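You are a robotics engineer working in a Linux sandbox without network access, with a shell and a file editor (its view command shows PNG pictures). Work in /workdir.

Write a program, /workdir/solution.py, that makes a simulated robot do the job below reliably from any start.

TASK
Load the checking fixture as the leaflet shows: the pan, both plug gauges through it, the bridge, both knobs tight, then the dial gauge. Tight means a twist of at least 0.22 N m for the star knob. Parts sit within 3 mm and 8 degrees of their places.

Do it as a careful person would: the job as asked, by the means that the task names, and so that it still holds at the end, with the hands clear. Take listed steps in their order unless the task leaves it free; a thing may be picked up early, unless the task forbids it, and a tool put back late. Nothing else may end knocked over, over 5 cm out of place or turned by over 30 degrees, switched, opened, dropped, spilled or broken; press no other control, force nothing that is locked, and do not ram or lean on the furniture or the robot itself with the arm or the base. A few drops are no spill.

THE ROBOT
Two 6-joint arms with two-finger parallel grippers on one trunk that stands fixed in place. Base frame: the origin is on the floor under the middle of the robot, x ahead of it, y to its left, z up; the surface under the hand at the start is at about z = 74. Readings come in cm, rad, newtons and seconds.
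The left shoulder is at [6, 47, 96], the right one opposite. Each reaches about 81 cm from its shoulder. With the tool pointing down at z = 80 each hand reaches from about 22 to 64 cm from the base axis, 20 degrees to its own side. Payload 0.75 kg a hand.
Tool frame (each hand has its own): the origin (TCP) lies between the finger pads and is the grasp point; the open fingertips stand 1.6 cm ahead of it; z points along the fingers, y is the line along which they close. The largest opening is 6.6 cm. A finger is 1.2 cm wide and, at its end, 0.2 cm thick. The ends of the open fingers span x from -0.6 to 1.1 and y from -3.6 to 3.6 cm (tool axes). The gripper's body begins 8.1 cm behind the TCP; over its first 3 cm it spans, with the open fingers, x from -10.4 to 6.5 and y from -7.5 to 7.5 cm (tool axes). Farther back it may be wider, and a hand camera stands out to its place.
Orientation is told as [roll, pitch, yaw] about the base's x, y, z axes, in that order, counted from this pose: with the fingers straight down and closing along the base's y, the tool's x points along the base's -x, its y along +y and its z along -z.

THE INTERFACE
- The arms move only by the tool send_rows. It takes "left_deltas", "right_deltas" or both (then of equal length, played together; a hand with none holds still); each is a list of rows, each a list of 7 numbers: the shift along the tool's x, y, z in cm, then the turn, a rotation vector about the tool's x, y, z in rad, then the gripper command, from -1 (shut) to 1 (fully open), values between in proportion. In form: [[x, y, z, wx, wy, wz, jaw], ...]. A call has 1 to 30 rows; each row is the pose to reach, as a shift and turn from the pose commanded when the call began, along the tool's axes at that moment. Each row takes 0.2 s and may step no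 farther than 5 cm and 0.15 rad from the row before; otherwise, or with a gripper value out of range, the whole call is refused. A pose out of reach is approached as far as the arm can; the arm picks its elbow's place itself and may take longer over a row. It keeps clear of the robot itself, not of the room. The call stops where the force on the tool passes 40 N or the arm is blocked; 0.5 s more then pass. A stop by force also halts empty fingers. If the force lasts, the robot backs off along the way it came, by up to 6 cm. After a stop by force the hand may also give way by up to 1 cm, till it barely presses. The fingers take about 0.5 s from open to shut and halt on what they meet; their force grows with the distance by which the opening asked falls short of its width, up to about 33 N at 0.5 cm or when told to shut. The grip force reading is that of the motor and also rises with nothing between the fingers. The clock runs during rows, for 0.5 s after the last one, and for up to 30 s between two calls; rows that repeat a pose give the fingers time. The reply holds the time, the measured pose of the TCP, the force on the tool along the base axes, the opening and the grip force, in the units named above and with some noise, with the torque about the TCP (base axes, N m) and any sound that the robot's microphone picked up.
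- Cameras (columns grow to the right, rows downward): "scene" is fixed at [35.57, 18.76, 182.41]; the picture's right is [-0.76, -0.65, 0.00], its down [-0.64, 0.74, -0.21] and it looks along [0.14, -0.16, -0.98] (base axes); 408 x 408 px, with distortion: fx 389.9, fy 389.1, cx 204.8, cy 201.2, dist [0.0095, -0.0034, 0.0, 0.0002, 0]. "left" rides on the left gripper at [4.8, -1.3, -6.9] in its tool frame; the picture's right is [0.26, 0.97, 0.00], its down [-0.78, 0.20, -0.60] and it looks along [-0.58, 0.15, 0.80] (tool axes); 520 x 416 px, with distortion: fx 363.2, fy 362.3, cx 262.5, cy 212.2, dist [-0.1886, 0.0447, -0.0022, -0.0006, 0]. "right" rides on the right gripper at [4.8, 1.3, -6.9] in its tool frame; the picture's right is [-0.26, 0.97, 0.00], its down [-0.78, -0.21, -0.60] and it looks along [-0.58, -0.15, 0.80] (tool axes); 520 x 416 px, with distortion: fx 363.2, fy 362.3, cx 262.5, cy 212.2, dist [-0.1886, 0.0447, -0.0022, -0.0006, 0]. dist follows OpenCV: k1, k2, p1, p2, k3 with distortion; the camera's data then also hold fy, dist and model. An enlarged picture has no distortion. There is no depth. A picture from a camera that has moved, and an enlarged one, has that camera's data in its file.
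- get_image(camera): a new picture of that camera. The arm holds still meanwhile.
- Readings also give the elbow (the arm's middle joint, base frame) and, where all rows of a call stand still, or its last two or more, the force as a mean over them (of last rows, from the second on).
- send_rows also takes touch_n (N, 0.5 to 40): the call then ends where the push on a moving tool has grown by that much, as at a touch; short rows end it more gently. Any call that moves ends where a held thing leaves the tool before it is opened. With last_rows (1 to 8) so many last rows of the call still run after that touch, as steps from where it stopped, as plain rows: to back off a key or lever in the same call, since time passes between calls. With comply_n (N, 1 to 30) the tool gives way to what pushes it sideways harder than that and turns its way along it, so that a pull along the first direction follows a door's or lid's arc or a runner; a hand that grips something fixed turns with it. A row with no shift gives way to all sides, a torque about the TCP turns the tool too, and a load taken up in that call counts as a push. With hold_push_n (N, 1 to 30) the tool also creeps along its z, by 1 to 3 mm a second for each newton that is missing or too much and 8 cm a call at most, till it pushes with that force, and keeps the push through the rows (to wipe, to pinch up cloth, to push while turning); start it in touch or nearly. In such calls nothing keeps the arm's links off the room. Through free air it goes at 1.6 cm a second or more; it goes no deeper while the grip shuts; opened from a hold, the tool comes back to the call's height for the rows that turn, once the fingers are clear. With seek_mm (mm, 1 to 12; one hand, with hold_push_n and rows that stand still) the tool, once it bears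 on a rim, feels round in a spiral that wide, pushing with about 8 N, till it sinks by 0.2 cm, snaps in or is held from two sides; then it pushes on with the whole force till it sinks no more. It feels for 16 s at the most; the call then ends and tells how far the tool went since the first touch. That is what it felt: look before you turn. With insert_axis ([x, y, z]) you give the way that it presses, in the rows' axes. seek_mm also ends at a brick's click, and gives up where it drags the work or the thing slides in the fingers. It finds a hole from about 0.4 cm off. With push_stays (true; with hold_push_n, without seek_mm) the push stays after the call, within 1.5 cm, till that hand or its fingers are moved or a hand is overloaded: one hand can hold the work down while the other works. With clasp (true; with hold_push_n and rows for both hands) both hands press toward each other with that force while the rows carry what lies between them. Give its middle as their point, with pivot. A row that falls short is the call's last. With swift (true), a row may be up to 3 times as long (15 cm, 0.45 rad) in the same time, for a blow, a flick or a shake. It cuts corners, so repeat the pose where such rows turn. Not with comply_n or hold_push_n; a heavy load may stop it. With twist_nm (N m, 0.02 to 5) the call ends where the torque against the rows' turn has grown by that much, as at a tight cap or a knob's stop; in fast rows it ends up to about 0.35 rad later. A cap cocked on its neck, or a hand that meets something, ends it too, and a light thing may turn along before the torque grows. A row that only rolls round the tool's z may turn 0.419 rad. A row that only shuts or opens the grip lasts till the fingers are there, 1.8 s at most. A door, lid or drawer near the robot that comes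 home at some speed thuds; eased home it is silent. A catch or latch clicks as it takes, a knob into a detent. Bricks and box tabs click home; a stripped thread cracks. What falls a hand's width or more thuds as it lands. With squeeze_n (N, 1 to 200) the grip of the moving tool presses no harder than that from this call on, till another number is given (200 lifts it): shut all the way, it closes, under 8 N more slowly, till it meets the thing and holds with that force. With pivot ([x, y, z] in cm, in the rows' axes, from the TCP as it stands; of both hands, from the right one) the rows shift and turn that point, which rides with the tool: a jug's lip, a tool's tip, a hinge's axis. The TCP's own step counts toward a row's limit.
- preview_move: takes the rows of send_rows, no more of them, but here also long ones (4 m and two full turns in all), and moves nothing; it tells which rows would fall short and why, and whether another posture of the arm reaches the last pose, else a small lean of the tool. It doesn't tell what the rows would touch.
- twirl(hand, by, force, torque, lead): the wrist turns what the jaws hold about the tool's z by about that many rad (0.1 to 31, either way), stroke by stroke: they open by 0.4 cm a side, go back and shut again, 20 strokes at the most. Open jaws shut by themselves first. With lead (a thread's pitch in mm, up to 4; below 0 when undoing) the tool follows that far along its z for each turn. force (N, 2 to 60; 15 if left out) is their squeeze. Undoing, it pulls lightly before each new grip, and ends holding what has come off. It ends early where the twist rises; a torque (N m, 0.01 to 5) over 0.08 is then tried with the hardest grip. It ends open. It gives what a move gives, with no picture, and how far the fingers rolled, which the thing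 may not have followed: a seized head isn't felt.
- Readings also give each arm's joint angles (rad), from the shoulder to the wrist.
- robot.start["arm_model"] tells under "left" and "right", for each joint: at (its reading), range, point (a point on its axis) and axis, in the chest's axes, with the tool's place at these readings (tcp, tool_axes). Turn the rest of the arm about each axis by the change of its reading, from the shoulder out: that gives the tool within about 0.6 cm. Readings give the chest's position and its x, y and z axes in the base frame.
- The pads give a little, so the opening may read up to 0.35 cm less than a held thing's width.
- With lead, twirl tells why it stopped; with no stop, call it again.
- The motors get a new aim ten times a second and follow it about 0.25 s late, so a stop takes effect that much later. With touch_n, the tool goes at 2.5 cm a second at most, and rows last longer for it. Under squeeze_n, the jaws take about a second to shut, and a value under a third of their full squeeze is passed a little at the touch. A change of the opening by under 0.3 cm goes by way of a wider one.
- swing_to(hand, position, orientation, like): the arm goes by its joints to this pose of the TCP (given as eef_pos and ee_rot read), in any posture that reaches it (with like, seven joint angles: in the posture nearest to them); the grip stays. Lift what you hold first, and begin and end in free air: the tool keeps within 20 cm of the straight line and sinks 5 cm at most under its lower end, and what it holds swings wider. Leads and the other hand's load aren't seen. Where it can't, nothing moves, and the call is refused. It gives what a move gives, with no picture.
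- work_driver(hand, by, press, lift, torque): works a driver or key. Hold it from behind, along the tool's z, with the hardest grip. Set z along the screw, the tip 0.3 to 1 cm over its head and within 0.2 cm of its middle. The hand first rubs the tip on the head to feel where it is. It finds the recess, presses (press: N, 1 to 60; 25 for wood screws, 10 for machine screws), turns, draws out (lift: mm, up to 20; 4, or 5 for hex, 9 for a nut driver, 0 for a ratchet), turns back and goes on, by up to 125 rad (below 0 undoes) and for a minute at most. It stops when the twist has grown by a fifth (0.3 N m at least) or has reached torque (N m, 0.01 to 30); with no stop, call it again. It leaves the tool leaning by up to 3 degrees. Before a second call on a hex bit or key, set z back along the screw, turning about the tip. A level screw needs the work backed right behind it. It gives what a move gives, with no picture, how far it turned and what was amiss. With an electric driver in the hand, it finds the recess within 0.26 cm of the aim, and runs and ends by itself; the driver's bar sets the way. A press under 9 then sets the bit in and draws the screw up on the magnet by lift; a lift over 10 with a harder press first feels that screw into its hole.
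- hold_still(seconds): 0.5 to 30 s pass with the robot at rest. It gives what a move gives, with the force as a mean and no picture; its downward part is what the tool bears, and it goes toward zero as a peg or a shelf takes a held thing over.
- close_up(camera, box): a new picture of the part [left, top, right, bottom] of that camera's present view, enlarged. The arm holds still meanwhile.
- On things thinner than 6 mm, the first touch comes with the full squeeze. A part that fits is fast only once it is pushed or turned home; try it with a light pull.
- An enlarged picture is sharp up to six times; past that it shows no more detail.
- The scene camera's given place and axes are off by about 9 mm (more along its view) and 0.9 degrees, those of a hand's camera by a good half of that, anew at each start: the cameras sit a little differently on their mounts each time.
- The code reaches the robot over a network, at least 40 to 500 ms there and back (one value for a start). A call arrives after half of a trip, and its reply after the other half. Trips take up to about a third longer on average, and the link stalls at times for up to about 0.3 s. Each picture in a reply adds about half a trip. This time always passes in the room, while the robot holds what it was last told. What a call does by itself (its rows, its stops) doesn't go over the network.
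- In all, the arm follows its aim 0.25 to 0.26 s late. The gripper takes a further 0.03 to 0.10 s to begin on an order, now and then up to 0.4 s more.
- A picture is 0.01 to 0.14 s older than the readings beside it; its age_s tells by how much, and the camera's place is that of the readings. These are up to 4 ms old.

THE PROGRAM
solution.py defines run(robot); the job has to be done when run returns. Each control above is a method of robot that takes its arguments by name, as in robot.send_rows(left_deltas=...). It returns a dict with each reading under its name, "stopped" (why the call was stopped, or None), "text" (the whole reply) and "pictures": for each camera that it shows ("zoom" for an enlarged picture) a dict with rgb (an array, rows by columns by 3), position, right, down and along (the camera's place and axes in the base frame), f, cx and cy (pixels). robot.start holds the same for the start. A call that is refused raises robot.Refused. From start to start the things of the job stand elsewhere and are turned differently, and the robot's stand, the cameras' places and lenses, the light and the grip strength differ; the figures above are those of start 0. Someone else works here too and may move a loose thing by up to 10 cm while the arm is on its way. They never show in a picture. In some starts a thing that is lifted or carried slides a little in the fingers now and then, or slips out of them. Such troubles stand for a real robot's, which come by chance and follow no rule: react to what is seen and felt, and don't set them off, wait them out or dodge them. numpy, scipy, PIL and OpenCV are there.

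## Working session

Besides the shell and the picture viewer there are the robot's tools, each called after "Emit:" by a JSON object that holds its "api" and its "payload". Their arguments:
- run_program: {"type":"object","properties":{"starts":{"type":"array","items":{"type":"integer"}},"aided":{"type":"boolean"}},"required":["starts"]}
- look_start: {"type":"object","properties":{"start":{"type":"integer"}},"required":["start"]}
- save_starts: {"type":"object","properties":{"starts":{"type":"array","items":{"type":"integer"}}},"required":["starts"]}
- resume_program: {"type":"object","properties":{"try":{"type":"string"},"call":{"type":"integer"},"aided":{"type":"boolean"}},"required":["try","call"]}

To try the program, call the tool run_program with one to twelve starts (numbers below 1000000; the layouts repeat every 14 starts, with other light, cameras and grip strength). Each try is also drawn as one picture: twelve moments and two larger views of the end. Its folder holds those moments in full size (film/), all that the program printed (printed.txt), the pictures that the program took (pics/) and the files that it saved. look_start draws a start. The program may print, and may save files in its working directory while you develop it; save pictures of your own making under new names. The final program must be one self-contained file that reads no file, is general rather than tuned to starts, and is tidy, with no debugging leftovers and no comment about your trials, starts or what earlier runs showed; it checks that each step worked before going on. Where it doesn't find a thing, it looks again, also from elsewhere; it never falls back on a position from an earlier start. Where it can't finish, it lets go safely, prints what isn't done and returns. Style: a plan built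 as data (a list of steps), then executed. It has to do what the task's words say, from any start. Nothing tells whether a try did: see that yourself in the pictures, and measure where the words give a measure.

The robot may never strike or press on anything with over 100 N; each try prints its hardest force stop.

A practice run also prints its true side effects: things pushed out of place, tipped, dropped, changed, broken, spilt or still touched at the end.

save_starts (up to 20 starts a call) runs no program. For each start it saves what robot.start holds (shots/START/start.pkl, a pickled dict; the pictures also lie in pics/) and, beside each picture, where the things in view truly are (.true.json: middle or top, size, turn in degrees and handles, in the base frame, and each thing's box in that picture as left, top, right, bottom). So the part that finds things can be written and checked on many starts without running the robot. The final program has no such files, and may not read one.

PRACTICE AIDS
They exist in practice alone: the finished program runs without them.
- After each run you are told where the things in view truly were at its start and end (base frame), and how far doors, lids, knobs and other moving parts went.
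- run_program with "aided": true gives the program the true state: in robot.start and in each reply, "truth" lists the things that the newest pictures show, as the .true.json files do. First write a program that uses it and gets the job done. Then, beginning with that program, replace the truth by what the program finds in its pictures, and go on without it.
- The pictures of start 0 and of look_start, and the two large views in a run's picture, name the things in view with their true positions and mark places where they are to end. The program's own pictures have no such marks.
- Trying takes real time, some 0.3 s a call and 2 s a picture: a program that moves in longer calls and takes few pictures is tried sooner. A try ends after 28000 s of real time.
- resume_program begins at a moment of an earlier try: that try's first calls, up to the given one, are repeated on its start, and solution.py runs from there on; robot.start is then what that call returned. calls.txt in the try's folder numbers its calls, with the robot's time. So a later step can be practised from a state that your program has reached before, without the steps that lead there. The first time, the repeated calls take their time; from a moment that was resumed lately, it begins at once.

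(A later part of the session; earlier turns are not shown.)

View /workdir/dev/m0.png

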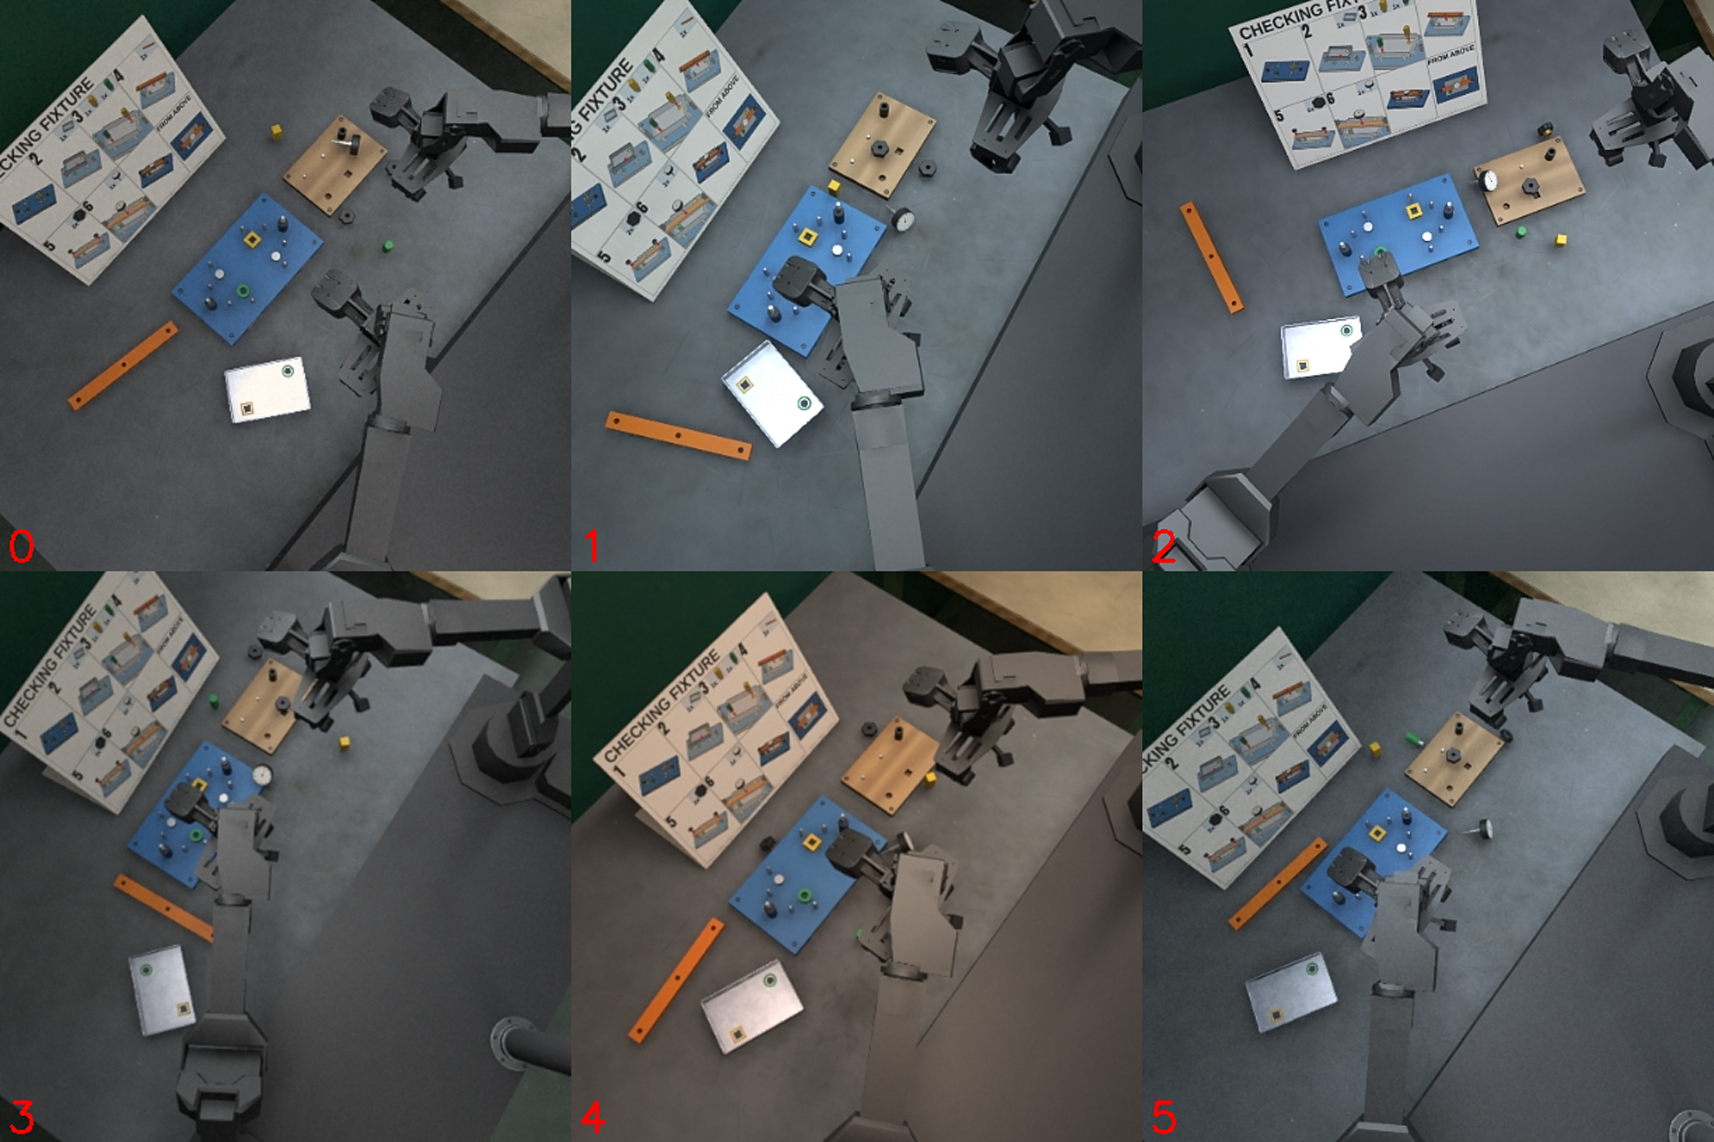

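View /workdir/dev/m1.png

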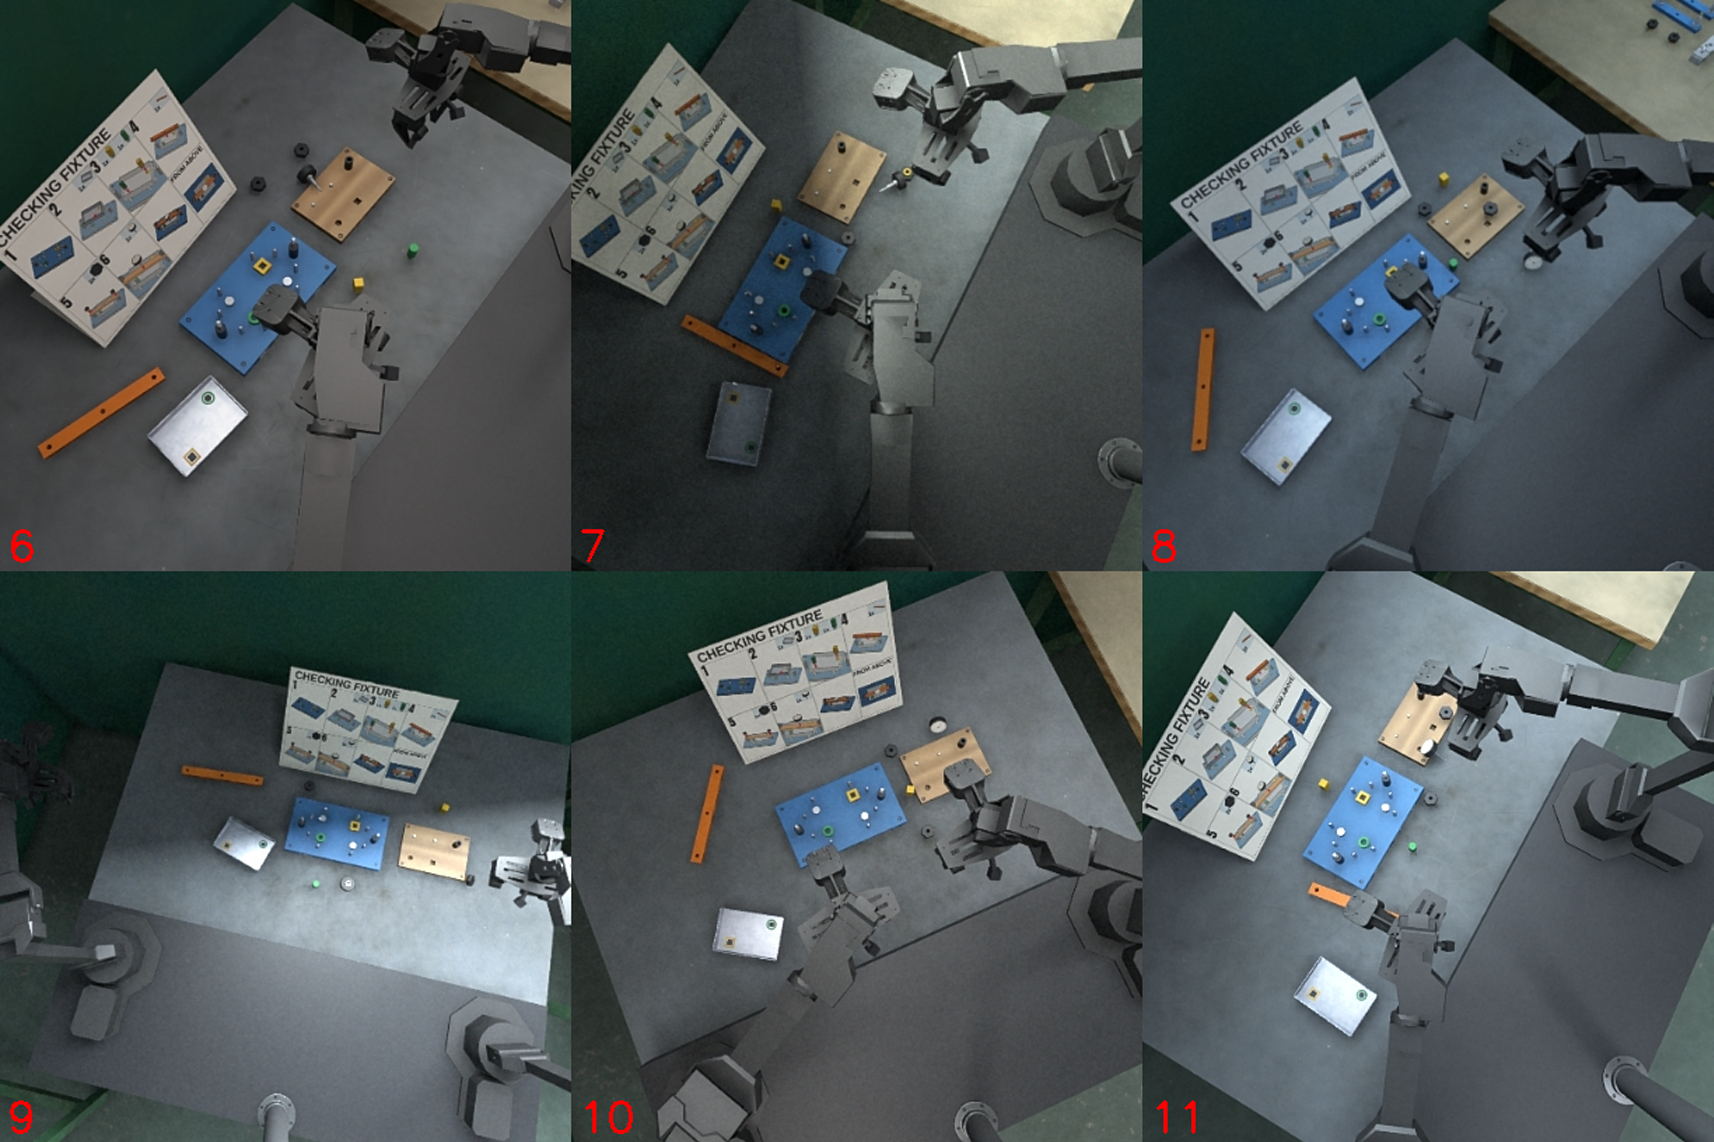

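```bash
cd /workdir && cat > solution.py <<'E'
import numpy as np, time, pickle
from scipy.spatial.transform import Rotation as Rot
def run(robot):
    print([a for a in dir(robot) if not a.startswith('_')])
    t=time.time()
    r=robot.close_up(camera='scene', box=[80,0,240,145]); print(r['text'], time.time()-t, r['pictures']['zoom']['rgb'].shape, {k:v for k,v in r['pictures']['zoom'].items() if k!='rgb'})
    for b in ([85,50,165,130],[150,20,230,100],[105,75,185,140],[165,55,240,130]):
        r=robot.close_up(camera='scene', box=b); print(time.time()-t, r['pictures']['zoom']['rgb'].shape)
    r=robot.send_rows(left_deltas=[[-i*1.0,i*0.0,i*1.0,0,0,0,1] for i in range(1,13)]); print(r['text'], time.time()-t, list(r.keys()), list(r['pictures'].keys()))
    r=robot.get_image(camera='left'); print(r['text'], time.time()-t)
    r=robot.close_up(camera='left', box=[0,0,520,416]); print(r['text'], time.time()-t, r['pictures']['zoom']['rgb'].shape, {k:v for k,v in r['pictures']['zoom'].items() if k!='rgb'})
    r=robot.close_up(camera='left', box=[100,50,360,258]); print(r['pictures']['zoom']['rgb'].shape, {k:v for k,v in r['pictures']['zoom'].items() if k!='rgb'})
    r=robot.preview_move(left_deltas=[[-40,0,0,0,0,0,1]]); print(r)
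    r=robot.hold_still(seconds=1); print(r['text'])
    print(robot.start.get('truth'))
E
```

```text
(no output)
```

Emit:
{"api": "run_program", "payload": {"starts": [10], "aided": true}}

```text
start 10: the program ran to its end; ended at 6 s after 11 calls; force stops 0; side effects: none; picture: runs/003_start10/film.png
truly, at the start (base frame, cm): cover pan middle [34.5, 30.0, 75.4], turned 57.0 degrees; round plug gauge middle [36.2, -27.9, 76.2], turned -164.0 degrees; square plug gauge middle [50.3, -18.4, 76.2], turned 149.0 degrees; clamp bridge middle [65.4, 28.5, 74.6], turned -35.0 degrees; dial gauge middle [64.8, -32.6, 75.3], turned -114.0 degrees; star knob middle [61.6, -18.7, 75.0], turned -6.0 degrees; star knob middle [39.7, -18.5, 75.0], turned 89.0 degrees
truly, at the end (base frame, cm): cover pan middle [34.5, 30.0, 75.4], turned 57.0 degrees; round plug gauge middle [36.2, -27.9, 76.2], turned -164.0 degrees; square plug gauge middle [50.3, -18.4, 76.2], turned 149.0 degrees; clamp bridge middle [65.4, 28.5, 74.6], turned -35.0 degrees; dial gauge middle [64.8, -32.6, 75.3], turned -114.0 degrees; star knob middle [61.6, -18.7, 75.0], turned -6.0 degrees; star knob middle [39.7, -18.5, 75.0], turned 89.0 degrees
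6.2], 'size': [1.8, 1.8, 4.4], 'yaw': -164.0, 'tilt': 0, 'foot_top_z': [74.0, 78.4]}, {'name': 'square plug gauge', 'centre': [50.3, -18.4, 76.2], 'size': [1.7, 1.7, 4.4], 'yaw': 149.0, 'tilt': 0, 'foot_top_z': [74.0, 78.4]}, {'name': 'clamp bridge', 'centre': [65.4, 28.5, 74.6], 'size': [24.4, 2.6, 1.2], 'yaw': -35.0, 'tilt': 0, 'foot_top_z': [74.0, 75.2]}, {'name': 'dial gauge', 'centre': [64.8, -32.6, 75.3], 'size': [4.2, 4.2, 6.0], 'yaw': -114.0, 'tilt': 67, 'foot_top_z': [71.9, 78.7]}, {'name': 'star knob', 'centre': [61.6, -18.7, 75.0], 'size': [3.4, 3.4, 2.0], 'yaw': -6.0, 'tilt': 0, 'foot_top_z': [74.0, 76.0]}, {'name': 'star knob', 'centre': [39.7, -18.5, 75.0], 'size': [3.4, 3.4, 2.0], 'yaw': 89.0, 'tilt': 0, 'foot_top_z': [74.0, 76.0]}], 'pictures': {}}
time_s: 5.6
left_eef_pos: [39.83, 6.98, 95.68]
left_ee_rot: [0.009, 0.012, 0.0]
left_wrist_force: [-8.6, 9.4, -1.6]
left_mean force: [-8.07, 9.25, -1.9]
left_wrist_torque: [0.19, 0.08, 0.04]
left_gripper_width: 6.59
left_grip_force: 0.1
left_joint angles: [0.867, 0.641, 0.0, 0.958, 0.005, 1.557, 0.867]
left_elbow: [20.7, 29.69, 116.5]
right_eef_pos: [31.34, -16.66, 110.31]
right_ee_rot: [-0.01, 0.003, 0.002]
right_wrist_force: [0.1, -0.4, 0.1]
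right_mean force: [-0.26, -0.49, -0.31]
right_wrist_torque: [0.05, 0.02, 0.0]
right_gripper_width: 6.59
right_grip_force: 0.1
right_joint angles: [0.878, 0.147, 0.0, 1.241, -0.003, 1.766, 0.874]
right_elbow: [12.61, -39.11, 124.79]
chest position: [-0.02, 0.02, 96.0]
chest axes: [[1.0, 0.0, 0.0], [0.0, 1.0, 0.0], [0.0, 0.0, 1.0]]
[{'name': 'cover pan', 'centre': [34.5, 30.0, 75.4], 'size': [15.0, 10.0, 2.8], 'yaw': 57.0, 'tilt': 0, 'foot_top_z': [74.0, 76.8]}, {'name': 'round plug gauge', 'centre': [36.2, -27.9, 76.2], 'size': [1.8, 1.8, 4.4], 'yaw': -164.0, 'tilt': 0, 'foot_top_z': [74.0, 78.4]}, {'name': 'square plug gauge', 'centre': [50.3, -18.4, 76.2], 'size': [1.7, 1.7, 4.4], 'yaw': 149.0, 'tilt': 0, 'foot_top_z': [74.0, 78.4]}, {'name': 'clamp bridge', 'centre': [65.4, 28.5, 74.6], 'size': [24.4, 2.6, 1.2], 'yaw': -35.0, 'tilt': 0, 'foot_top_z': [74.0, 75.2]}, {'name': 'dial gauge', 'centre': [64.8, -32.6, 75.3], 'size': [4.2, 4.2, 6.0], 'yaw': -114.0, 'tilt': 67, 'foot_top_z': [71.9, 78.7]}, {'name': 'star knob', 'centre': [61.6, -18.7, 75.0], 'size': [3.4, 3.4, 2.0], 'yaw': -6.0, 'tilt': 0, 'foot_top_z': [74.0, 76.0]}, {'name': 'star knob', 'centre': [39.7, -18.5, 75.0], 'size': [3.4, 3.4, 2.0], 'yaw': 89.0, 'tilt': 0, 'foot_top_z': [74.0, 76.0]}]
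```

```bash
cd /workdir && ls -R runs/003_start10 | head -50; cat runs/003_start10/calls.txt; cut -c1-400 runs/003_start10/printed.txt | grep -v '^right_\|^chest' | head -70
```

```text
runs/003_start10:
calls.txt
film
film.png
pics
printed.txt
solution.py

runs/003_start10/film:
00_0s.png
01_0s.png
02_0s.png
03_6s.png
04_6s.png
05_6s.png
06_6s.png
07_6s.png
08_6s.png
09_6s.png
10_6s.png
11_6s.png

runs/003_start10/pics:
000_left.json
000_left.png
000_right.json
000_right.png
000_scene.json
000_scene.png
001_zoom.json
001_zoom.png
002_zoom.json
002_zoom.png
003_zoom.json
003_zoom.png
004_zoom.json
004_zoom.png
005_zoom.json
005_zoom.png
007_left.json
007_left.png
008_zoom.json
008_zoom.png
009_zoom.json
009_zoom.png
1 0.1 s close_up
2 0.2 s close_up
3 0.3 s close_up
4 0.5 s close_up
5 0.6 s close_up
6 3.6 s send_rows
7 3.6 s get_image
8 3.8 s close_up
9 3.9 s close_up
10 4.0 s preview_move
11 5.6 s hold_still
['Refused', 'start']
2.55 times; it has an f, cx and cy of its own 0.9536221027374268 (408, 408, 3) {'position': array([ 28.38,   4.37, 184.58]), 'right': array([-0.4062, -0.9138,  0.    ]), 'down': array([-0.9063,  0.4028, -0.1276]), 'along': array([ 0.1166, -0.0518, -0.9918]), 'f': 852.9, 'cx': 318.1, 'cy': 532.0, 'age_s': 0.11}
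1.6800694465637207 (408, 408, 3)
2.3215384483337402 (408, 408, 3)
2.9265031814575195 (408, 408, 3)
3.5502357482910156 (408, 408, 3)
time_s: 3.6
left_eef_pos: [39.78, 7.02, 95.68]
left_ee_rot: [0.009, 0.014, 0.0]
left_wrist_force: [-9.0, 10.6, -2.4]
left_wrist_torque: [0.19, 0.08, 0.04]
left_gripper_width: 6.59
left_grip_force: 0.1
left_joint angles: [0.867, 0.639, 0.0, 0.962, 0.005, 1.559, 0.867]
left_elbow: [20.7, 29.69, 116.5]
left joints allow a turn about the tool's z of: [3.84, -2.094]
taken 7.6094231605529785
0.84 times; it has an f, cx and cy of its own 8.527621030807495 (417, 520, 3) {'position': array([ 35.08,   5.75, 102.71]), 'right': array([-0.258 ,  0.9661,  0.0116]), 'down': array([0.7832, 0.2021, 0.588 ]), 'along': array([ 0.5657,  0.1607, -0.8088]), 'f': 303.6, 'cx': 262.1, 'cy': 210.9, 'age_s': 0.09}
(417, 520, 3) {'position': array([ 35.08,   5.75, 102.71]), 'right': array([-0.258 ,  0.9661,  0.0114]), 'down': array([0.7831, 0.2022, 0.5881]), 'along': array([ 0.5658,  0.1607, -0.8088]), 'f': 677.5, 'cx': 327.9, 'cy': 327.4, 'age_s': 0.121}
{'stopped': None, 'text': 'left hand would fall short: row 1 (row 1: the arm is stretched; short by 33.5 cm and 0.0 rad; no clear posture reaches the last pose from here)', 'left hand would fall short': 'row 1 (row 1: the arm is stretched; short by 33.5 cm and 0.0 rad; no clear posture reaches the last pose from here)', 'truth': [{'name': 'cover pan', 'centre': [34.5, 30.0, 75.4], 'size': [15.0, 1
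time_s: 5.6
left_eef_pos: [39.83, 6.98, 95.68]
left_ee_rot: [0.009, 0.012, 0.0]
left_wrist_force: [-8.6, 9.4, -1.6]
left_mean force: [-8.07, 9.25, -1.9]
left_wrist_torque: [0.19, 0.08, 0.04]
left_gripper_width: 6.59
left_grip_force: 0.1
left_joint angles: [0.867, 0.641, 0.0, 0.958, 0.005, 1.557, 0.867]
left_elbow: [20.7, 29.69, 116.5]
[{'name': 'cover pan', 'centre': [34.5, 30.0, 75.4], 'size': [15.0, 10.0, 2.8], 'yaw': 57.0, 'tilt': 0, 'foot_top_z': [74.0, 76.8]}, {'name': 'round plug gauge', 'centre': [36.2, -27.9, 76.2], 'size': [1.8, 1.8, 4.4], 'yaw': -164.0, 'tilt': 0, 'foot_top_z': [74.0, 78.4]}, {'name': 'square plug gauge', 'centre': [50.3, -18.4, 76.2], 'size': [1.7, 1.7, 4.4], 'yaw': 149.0, 'tilt': 0, 'foot_top_z': [7
```

```bash
cd /workdir && cat > dev/tile.py <<'E'
import sys, cv2, numpy as np
# usage: tile.py out cols scale files...
out=sys.argv[1]; cols=int(sys.argv[2]); sc=float(sys.argv[3]); fs=sys.argv[4:]
ims=[cv2.imread(f) for f in fs]
h=max(i.shape[0] for i in ims); w=max(i.shape[1] for i in ims)
rows=(len(ims)+cols-1)//cols
H,W=int(h*sc),int(w*sc)
M=np.zeros((rows*H,cols*W,3),np.uint8)
for k,(i,f) in enumerate(zip(ims,fs)):
    i=cv2.resize(i,(int(i.shape[1]*sc),int(i.shape[0]*sc)),interpolation=cv2.INTER_CUBIC if sc>1 else cv2.INTER_AREA)
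    cv2.putText(i,f.split('/')[-1][:-4],(3,14),0,0.45,(0,255,255),1)
    M[(k//cols)*H:(k//cols)*H+i.shape[0],(k%cols)*W:(k%cols)*W+i.shape[1]]=i
cv2.imwrite(out,M)
E
python3 dev/tile.py dev/t.png 2 1.8 runs/003_start10/pics/00[2-5]_zoom.png
```

```text
(no output)
```

View /workdir/dev/t.png

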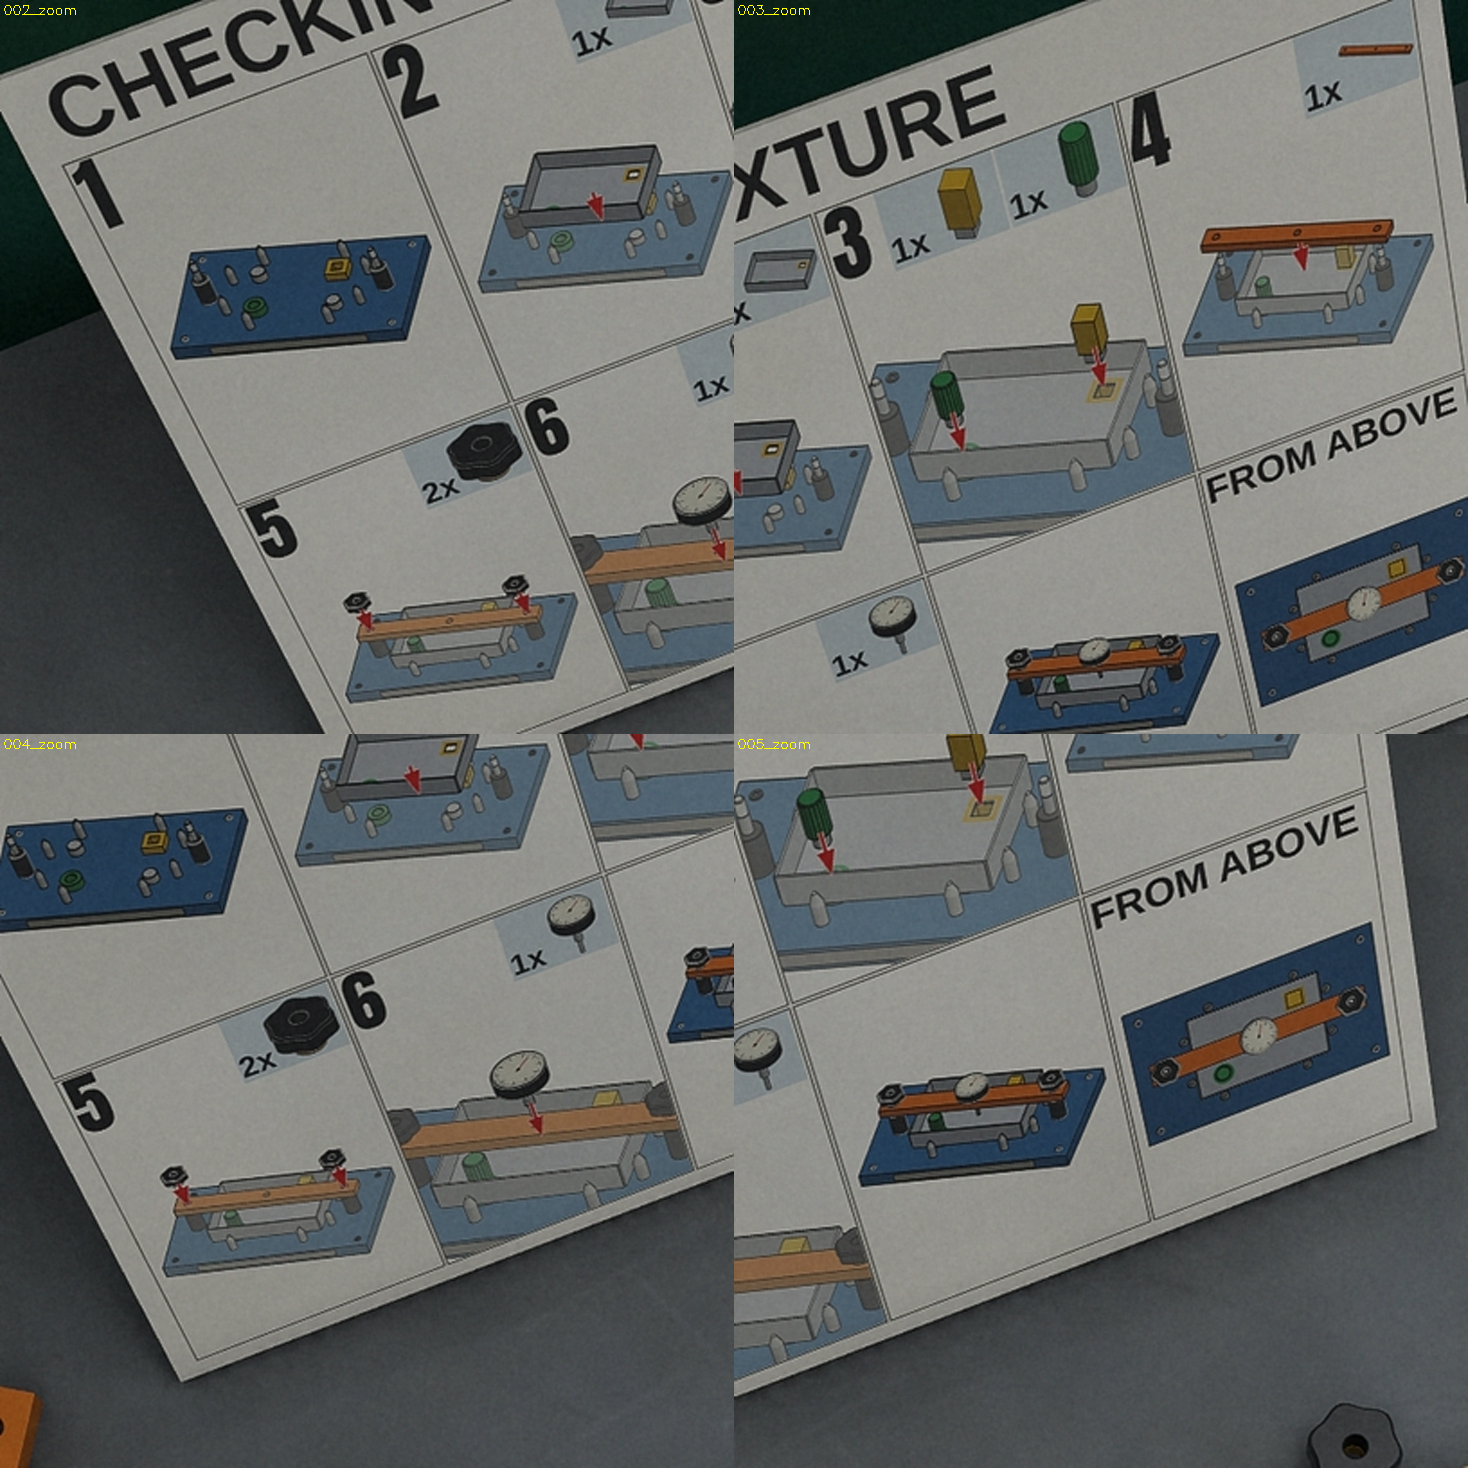

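```bash
mkdir -p /workdir/src /workdir/exp && cd /workdir && cat > src/a_base.py <<'E'
import numpy as np
import cv2
from scipy.spatial.transform import Rotation
from scipy.optimize import least_squares
from scipy import ndimage

# ---------------------------------------------------------------- geometry (cm, rad)
EX, EY, EZ = np.eye(3)
HANDS = ("left", "right")


def unit(v):
    v = np.asarray(v, float)
    return v / (np.linalg.norm(v, axis=-1, keepdims=True) + 1e-12)


def rot(v):
    return cv2.Rodrigues(np.asarray(v, float).reshape(3, 1))[0]


def rotvec(m):
    return Rotation.from_matrix(m).as_rotvec()


def pose(r=None, p=(0, 0, 0)):
    t = np.eye(4)
    if r is not None:
        t[:3, :3] = r
    t[:3, 3] = p
    return t


def inv(t):
    return pose(t[:3, :3].T, -t[:3, :3].T @ t[:3, 3])


def apply(t, pts):
    return np.asarray(pts, float) @ t[:3, :3].T + t[:3, 3]


def shifted(t, d):
    return pose(t[:3, :3], t[:3, 3] + d)


def turned(t, w, about):
    r = rot(w)
    return pose(r @ t[:3, :3], about + r @ (t[:3, 3] - about))


def wrap(a, period=2 * np.pi):
    return (a + period / 2) % period - period / 2


def angle(a, b):
    return float(np.arccos(np.clip(unit(a) @ unit(b), -1, 1)))


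def frame(z, y):
    """Axes with the given z and a y as near as may be to the given one."""
    z = unit(z)
    y = unit(y - z * (y @ z))
    return np.column_stack([np.cross(y, z), y, z])


def gap(a, b):
    """Distance and angle between two poses."""
    c = (np.trace(a[:3, :3].T @ b[:3, :3]) - 1) / 2
    return float(np.linalg.norm(a[:3, 3] - b[:3, 3])), float(np.arccos(np.clip(c, -1, 1)))


def between(a, b, s):
    w = rotvec(b[:3, :3] @ a[:3, :3].T)
    return pose(rot(w * s) @ a[:3, :3], a[:3, 3] * (1 - s) + b[:3, 3] * s)


class Chain:
    """Kinematics of one arm: waist, shoulder, elbow and a ball wrist."""
    JOINTS = [0, 1, 3, 4, 5, 6]
    TOOL = np.array([[0.0, 0, 1], [0, 1, 0], [-1, 0, 0]])

    def __init__(self, model, chest):
        pts = np.array(model["point"], float)
        self.sign = np.sign(model["axis"][0][2])
        self.shoulder = pts[1] + chest
        upper = pts[3] - pts[1]
        self.upper = np.linalg.norm(upper)
        self.crank = np.arctan2(np.hypot(*upper[:2]), upper[2]) - model["at"][1]
        self.fore = np.linalg.norm(pts[5] - pts[3])
        self.hand = np.linalg.norm(np.array(model["tcp"]) - pts[5])
        self.low, self.high = np.array(model["range"], float)[self.JOINTS].T

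    def links(self, q):
        """Tool pose, and a point and the axis of each joint."""
        s = self.sign
        r0 = rot(EZ * s * q[0])
        a = q[1] + self.crank
        elbow = self.shoulder + r0 @ np.array([np.sin(a), 0, np.cos(a)]) * self.upper
        r2 = r0 @ rot(EY * (q[1] + q[2] - np.pi / 2))
        wrist = elbow + r2[:, 0] * self.fore
        r3 = r2 @ rot(EX * s * q[3])
        r4 = r3 @ rot(EY * q[4])
        r5 = r4 @ rot(EX * s * q[5])
        tool = pose(r5 @ self.TOOL, wrist + r4[:, 0] * self.hand)
        points = np.array([self.shoulder, self.shoulder, elbow, wrist, wrist, wrist])
        axes = np.array([EZ * s, r0[:, 1], r0[:, 1], r2[:, 0] * s, r3[:, 1], r4[:, 0] * s])
        return tool, points, axes

    def forward(self, q):
        return self.links(q)[0]

    def inverse(self, t, spare=0.0):
        """Joint angles with the elbow up and the wrist bent down, or None."""
        s = self.sign
        w = t[:3, 3] - t[:3, 2] * self.hand - self.shoulder
        d = np.linalg.norm(w)
        if not 15 < d < self.upper + self.fore - spare:
            return None
        heading = np.arctan2(w[1], w[0])
        line = np.arctan2(np.hypot(w[0], w[1]), w[2])
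        a = line - np.arccos((self.upper ** 2 + d * d - self.fore ** 2) / (2 * self.upper * d))
        b = line + np.arccos((self.fore ** 2 + d * d - self.upper ** 2) / (2 * self.fore * d))
        m = (rot(EZ * heading) @ rot(EY * (b - np.pi / 2))).T @ t[:3, :3] @ self.TOOL.T
        return np.array([s * heading, a - self.crank, b - a + self.crank, s * np.arctan2(m[1, 0], -m[2, 0]),
                         np.arccos(np.clip(m[0, 0], -1, 1)), s * np.arctan2(m[0, 1], m[0, 2])])


def read_pose(reply, hand):
    r = Rotation.from_euler("xyz", reply[hand + "_ee_rot"]).as_matrix() @ np.diag([-1.0, 1, -1])
    return pose(r, reply[hand + "_eef_pos"])
E
cat > exp/lib0.py <<'E'

import pickle, time
class Dev:
    def __init__(s, robot):
        s.robot=robot; s.last=dict(robot.start); s.log=[]
        am=robot.start['arm_model']
        s.ch={h:Chain(am[h],np.array(robot.start['chest position'])) for h in HANDS}
        s.cmd={h:pose(np.diag([-1.,1,-1]),read_pose(robot.start,h)[:3,3]) for h in HANDS}
        s.jaw={h:1.0 for h in HANDS}
        s.log.append(dict(name='start',reply=robot.start))
    def call(s,name,tag=None,**kw):
        t=time.time()
        r=getattr(s.robot,name)(**kw)
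        s.last.update(r)
        s.log.append(dict(name=name,kw=kw,tag=tag,reply=r,state={k:v for k,v in s.last.items() if k not in('pictures','arm_model')},cmd=dict(s.cmd),dt=time.time()-t))
        return r
    def rows(s,h,poses,jaw=None,tag=None,**kw):
        if jaw is not None: s.jaw[h]=jaw
        for i in range(0,len(poses),30):
            rows=[]
            for t in poses[i:i+30]:
                d=inv(s.cmd[h])@t
                rows.append([*map(float,d[:3,3]),*map(float,rotvec(d[:3,:3])),s.jaw[h]])
            s.cmd[h]=t
            r=s.call('send_rows',tag=tag,**{h+'_deltas':rows},**kw)
        return r
    def go(s,h,T,jaw=None,tag=None):
        c=s.ch[h]; q0=c.inverse(s.cmd[h]); q1=c.inverse(T)
        assert q1 is not None
        n=1
        while True:
            u=np.arange(n+1)/n; u=u*u*(3-2*u)
            P=[c.forward(q0+(q1-q0)*k) for k in u]
            g=np.array([gap(a,b) for a,b in zip(P,P[1:])])
            if g[:,0].max()<4.5 and g[:,1].max()<0.14: break
            n+=1
        return s.rows(h,P[1:],jaw,tag)
    def aim(s,h,p,tilt,roll=0,side=0):
        c=s.ch[h]; d=np.array(p,float)-c.shoulder; hd=np.arctan2(d[1],d[0])
        return pose(rot(EZ*(hd+side))@rot(-EY*tilt)@np.diag([-1.,1,-1])@rot(EZ*roll),p)
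    def zoom_at(s,p,half=34,tag=None):
        c=s.robot.start['pictures']['scene']; d=np.array(p)-c['position']
        u=c['cx']+c['f']*(d@c['right'])/(d@c['along']); v=c['cy']+c['f']*(d@c['down'])/(d@c['along'])
        return s.call('close_up',tag=tag,camera='scene',box=[int(u-half),int(v-half),int(u-half)+2*half,int(v-half)+2*half])
    def save(s):
        pickle.dump(s.log,open('log.pkl','wb'))
def find_fixture(c):
    hsv=cv2.cvtColor(c['rgb'],cv2.COLOR_RGB2HSV)
    m=((hsv[...,0]>98)&(hsv[...,0]<115)&(hsv[...,1]>110)).astype(np.uint8)
    n,l,st,ce=cv2.connectedComponentsWithStats(m); k=1+np.argmax(st[1:,4])
    v,u=np.nonzero(l==k)
    d=c['along']+((u-c['cx'])/c['f'])[:,None]*c['right']+((v-c['cy'])/c['f'])[:,None]*c['down']
    P=c['position']+d*((76-c['position'][2])/d[:,2])[:,None]
    return cv2.minAreaRect(P[:,:2].astype(np.float32))
E
cat > exp/e1.py <<'E'

def run(robot):
    D=Dev(robot)
    try:
        D.go('left',D.aim('left',[35,60,100],0)); D.go('right',D.aim('right',[35,-62,100],0))
        r=D.call('get_image',camera='scene')
        (fx,fy),sz,a=find_fixture(r['pictures']['scene']); print(fx,fy,sz,a)
        D.zoom_at([fx,fy,76],60)
        for dx,dy in((0,8),(0,-8)): D.zoom_at([fx+dx,fy+dy,76])
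        for th in r['truth']:
            D.zoom_at(th['centre'],34 if th['name']!='clamp bridge' else 50,tag=th['name'])
        for h in HANDS:
            c=D.ch[h]; u=unit(np.array([fx,fy,0])-c.shoulder*[1,1,0])
            for back,z,tilt in((8,92,0.0),(16,84,0.45)):
                p=np.array([fx,fy,z])-u*back
                T=D.aim(h,p,tilt)
                if c.inverse(T,1) is None: print('far',h,back); T=D.aim(h,p-u*6,tilt+.1)
                D.go(h,T); D.call('get_image',camera=h)
                D.call('close_up',camera=h,box=[130,60,390,268])
            D.go(h,D.aim(h,[35,60*-c.sign,100],0))
    finally: D.save()
E
cat src/a_base.py exp/lib0.py exp/e1.py > solution.py
cat > dev/chk.py <<'E'
import sys,pickle; sys.path.insert(0,'.')
from solution import *
for s in range(14):
    d=pickle.load(open(f'shots/{s}/start.pkl','rb'))
    for h in HANDS:
        c=Chain(d['arm_model'][h],np.array(d['chest position']))
        q=np.array(d['arm_model'][h]['at'])[c.JOINTS]
        if s<2: print(h,c.upper,c.crank,c.fore,c.hand,gap(c.forward(q),read_pose(d,h)),np.round(c.inverse(read_pose(d,h))-q,4))
    (x,y),sz,a=find_fixture(d['pictures']['scene']); print(s,round(x,1),round(y,1),np.round(sz,1),round(a), 'reach',round(np.hypot(x-6,y-47),1),round(np.hypot(x-6,y+47),1))
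E
python3 dev/chk.py
```

```text
left 30.590634187607158 0.19596437712309817 29.990928628503653 19.981986888195078 (0.008723841634433648, 0.0015306328698252423) [-0.     -0.0004  0.0003  0.0003 -0.0006  0.0014]
right 30.580655650263616 0.19601302423486436 30.001081647167318 19.971424586143073 (0.02990624151573716, 0.0011074570131426533) [ 0.0002 -0.0004 -0.0003 -0.001   0.0007  0.0008]
0 58.5 4.0 [28.  16.6] 90 reach 67.9 73.2
left 30.58745331014009 0.19580737016171623 30.000701658461256 19.971702481260827 (0.02260023978751814, 0.00030122688732211306) [-0.0004 -0.0006  0.0012  0.0001 -0.0008 -0.0003]
right 30.58165953639534 0.19576425497422442 30.007457406451483 19.97065096585487 (0.03814967084452442, 0.001972217554707119) [-0.0004 -0.0004 -0.0003 -0.0008 -0.0002  0.001 ]
1 53.5 -2.0 [17.  28.8] 0 reach 68.2 65.5
2 52.1 -6.9 [28.2 16.8] 90 reach 70.9 61.1
3 52.3 -8.0 [28.1 16.6] 90 reach 71.9 60.6
4 52.3 -1.5 [27.  14.8] 90 reach 67.0 64.9
5 51.6 -6.3 [16.8 28.4] 0 reach 70.1 61.1
6 51.3 -1.7 [16.5 27.9] 0 reach 66.5 64.1
7 51.2 -0.2 [28.1 17. ] 90 reach 65.4 65.0
8 51.2 1.0 [17.1 28.8] 1 reach 64.5 65.9
9 51.6 0.6 [28.3 17. ] 90 reach 65.1 65.9
10 51.4 -1.1 [27.4 16.2] 90 reach 66.1 64.5
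11 53.1 -21.2 [28.1 16.8] 90 reach 82.9 53.7
12 52.1 0.4 [27.4 16.2] 89 reach 65.5 66.1
13 56.3 5.6 [16.6 28. ] 0 reach 65.1 72.8
```

Emit:
{"api": "run_program", "payload": {"starts": [5,7,9,2], "aided": true}}

```text
start 5: the program ran to its end; ended at 33 s after 27 calls; force stops 0; side effects: none; picture: runs/004_start5/film.png
truly, at the start (base frame, cm): cover pan middle [47.9, 23.6, 75.4], turned 60.0 degrees; round plug gauge middle [62.6, -32.8, 74.9], turned 95.0 degrees; square plug gauge middle [67.2, -25.0, 76.2], turned -20.0 degrees; clamp bridge middle [64.6, 9.3, 74.6], turned 84.0 degrees; dial gauge middle [39.5, -23.7, 75.3], turned 134.0 degrees; star knob middle [53.1, -34.0, 76.6], turned 133.0 degrees; star knob middle [47.2, -45.4, 75.2], turned -7.0 degrees
truly, at the end (base frame, cm): cover pan middle [47.9, 23.6, 75.4], turned 60.0 degrees; round plug gauge middle [62.6, -32.8, 74.9], turned 95.0 degrees; square plug gauge middle [67.2, -25.0, 76.2], turned -20.0 degrees; clamp bridge middle [64.6, 9.3, 74.6], turned 84.0 degrees; dial gauge middle [39.5, -23.7, 75.3], turned 134.0 degrees; star knob middle [53.1, -34.0, 76.6], turned 133.0 degrees; star knob middle [47.2, -45.4, 75.2], turned -7.0 degrees
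51.5871696472168 -6.308698654174805 (16.92910385131836, 28.362842559814453) 0.41879668831825256
far left 8

start 7: the program ran to its end; ended at 37 s after 20 calls; force stops 0; side effects: none; picture: runs/004_start7/film.png
truly, at the start (base frame, cm): 
truly, at the end (base frame, cm): 
51.1938591003418 -0.2153177261352539 (28.05634117126465, 16.99861717224121) 89.69013214111328

start 9: the program ran to its end; ended at 28 s after 27 calls; force stops 0; side effects: none; picture: runs/004_start9/film.png
truly, at the start (base frame, cm): cover pan middle [42.8, 24.4, 75.4], turned 73.0 degrees; round plug gauge middle [35.7, 2.1, 76.2], turned -125.0 degrees; square plug gauge middle [65.8, -29.8, 76.2], turned 75.0 degrees; clamp bridge middle [61.9, 36.3, 74.6], turned -86.0 degrees; dial gauge middle [38.2, -6.9, 77.0], turned -109.0 degrees; star knob middle [64.5, 9.9, 75.0], turned -102.0 degrees; star knob middle [46.9, -40.4, 75.2], turned -73.0 degrees
truly, at the end (base frame, cm): cover pan middle [42.8, 24.4, 75.4], turned 73.0 degrees; round plug gauge middle [35.7, 2.1, 76.2], turned -125.0 degrees; square plug gauge middle [65.8, -29.8, 76.2], turned 75.0 degrees; clamp bridge middle [61.9, 36.3, 74.6], turned -86.0 degrees; dial gauge middle [38.2, -6.9, 77.0], turned -109.0 degrees; star knob middle [64.5, 9.9, 75.0], turned -102.0 degrees; star knob middle [46.9, -40.4, 75.2], turned -73.0 degrees
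51.59809875488281 0.5928268432617188 (28.333885192871094, 17.088897705078125) 89.57535552978516
far right 8

start 2: the program crashed; ended at 9 s after 10 calls; force stops 0; side effects: none; picture: runs/004_start2/film.png
truly, at the start (base frame, cm): cover pan middle [36.1, 15.0, 75.4], turned 77.0 degrees; round plug gauge middle [43.2, -28.3, 76.2], turned -104.0 degrees; square plug gauge middle [38.9, -34.8, 76.2], turned -29.0 degrees; clamp bridge middle [61.0, 29.8, 74.6], turned 7.0 degrees; dial gauge middle [56.0, -24.8, 76.1], turned -41.0 degrees; star knob middle [51.2, -33.7, 76.6], turned 4.0 degrees; star knob middle [61.4, -41.7, 75.6], turned 94.0 degrees
truly, at the end (base frame, cm): cover pan middle [36.1, 15.0, 75.4], turned 77.0 degrees; round plug gauge middle [43.2, -28.3, 76.2], turned -104.0 degrees; square plug gauge middle [38.9, -34.8, 76.2], turned -29.0 degrees; clamp bridge middle [61.0, 29.8, 74.6], turned 7.0 degrees; dial gauge middle [56.0, -24.8, 76.1], turned -41.0 degrees; star knob middle [51.2, -33.7, 76.6], turned 4.0 degrees; star knob middle [61.4, -41.7, 75.6], turned 94.0 degrees
52.108360290527344 -6.847603797912598 (28.163951873779297, 16.717483520507812) 89.71003723144531
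Traceback (most recent call last):
  File "solution.py", line 194, in run
    D.zoom_at(th['centre'],34 if th['name']!='clamp bridge' else 50,tag=th['name'])
    ~~~~~~~~~^^^^^^^^^^^^^^^^^^^^^^^^^^^^^^^^^^^^^^^^^^^^^^^^^^^^^^^^^^^^^^^^^^^^^^
  File "solution.py", line 173, in zoom_at
    return s.call('close_up',tag=tag,camera='scene',box=[int(u-half),int(v-half),int(u-half)+2*half,int(v-half)+2*half])
           ~~~~~~^^^^^^^^^^^^^^^^^^^^^^^^^^^^^^^^^^^^^^^^^^^^^^^^^^^^^^^^^^^^^^^^^^^^^^^^^^^^^^^^^^^^^^^^^^^^^^^^^^^^^^^
  File "solution.py", line 142, in call
    r=getattr(s.robot,name)(**kw)
Refused: -3 is not a number from 0 to 408
```

```bash
ls /workdir/runs /workdir/runs/*start5 /workdir/runs/*start5/pics | grep -v json | tr '\n' ' '
```

```text
/workdir/runs: 002_start1 003_start10 004_start2 004_start5 004_start7 004_start9  /workdir/runs/004_start5: calls.txt film film.png log.pkl pics printed.txt solution.py  /workdir/runs/004_start5/pics: 000_left.png 000_right.png 000_scene.png 004_scene.png 005_zoom.png 006_zoom.png 007_zoom.png 008_zoom.png 009_zoom.png 010_zoom.png 011_zoom.png 012_zoom.png 013_zoom.png 014_zoom.png 017_left.png 018_zoom.png 020_left.png 021_zoom.png 025_right.png 026_zoom.png 029_right.png 030_zoom.png 
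```

```bash
cd /workdir && python3 dev/tile.py dev/t.png 3 1.3 runs/004_start5/pics/00[5-9]_zoom.png runs/004_start5/pics/01[1-4]_zoom.png; python3 dev/tile.py dev/t2.png 3 1.1 runs/004_start5/pics/0{17,18,21,29,30,26}*.png
```

```text
(no output)
```

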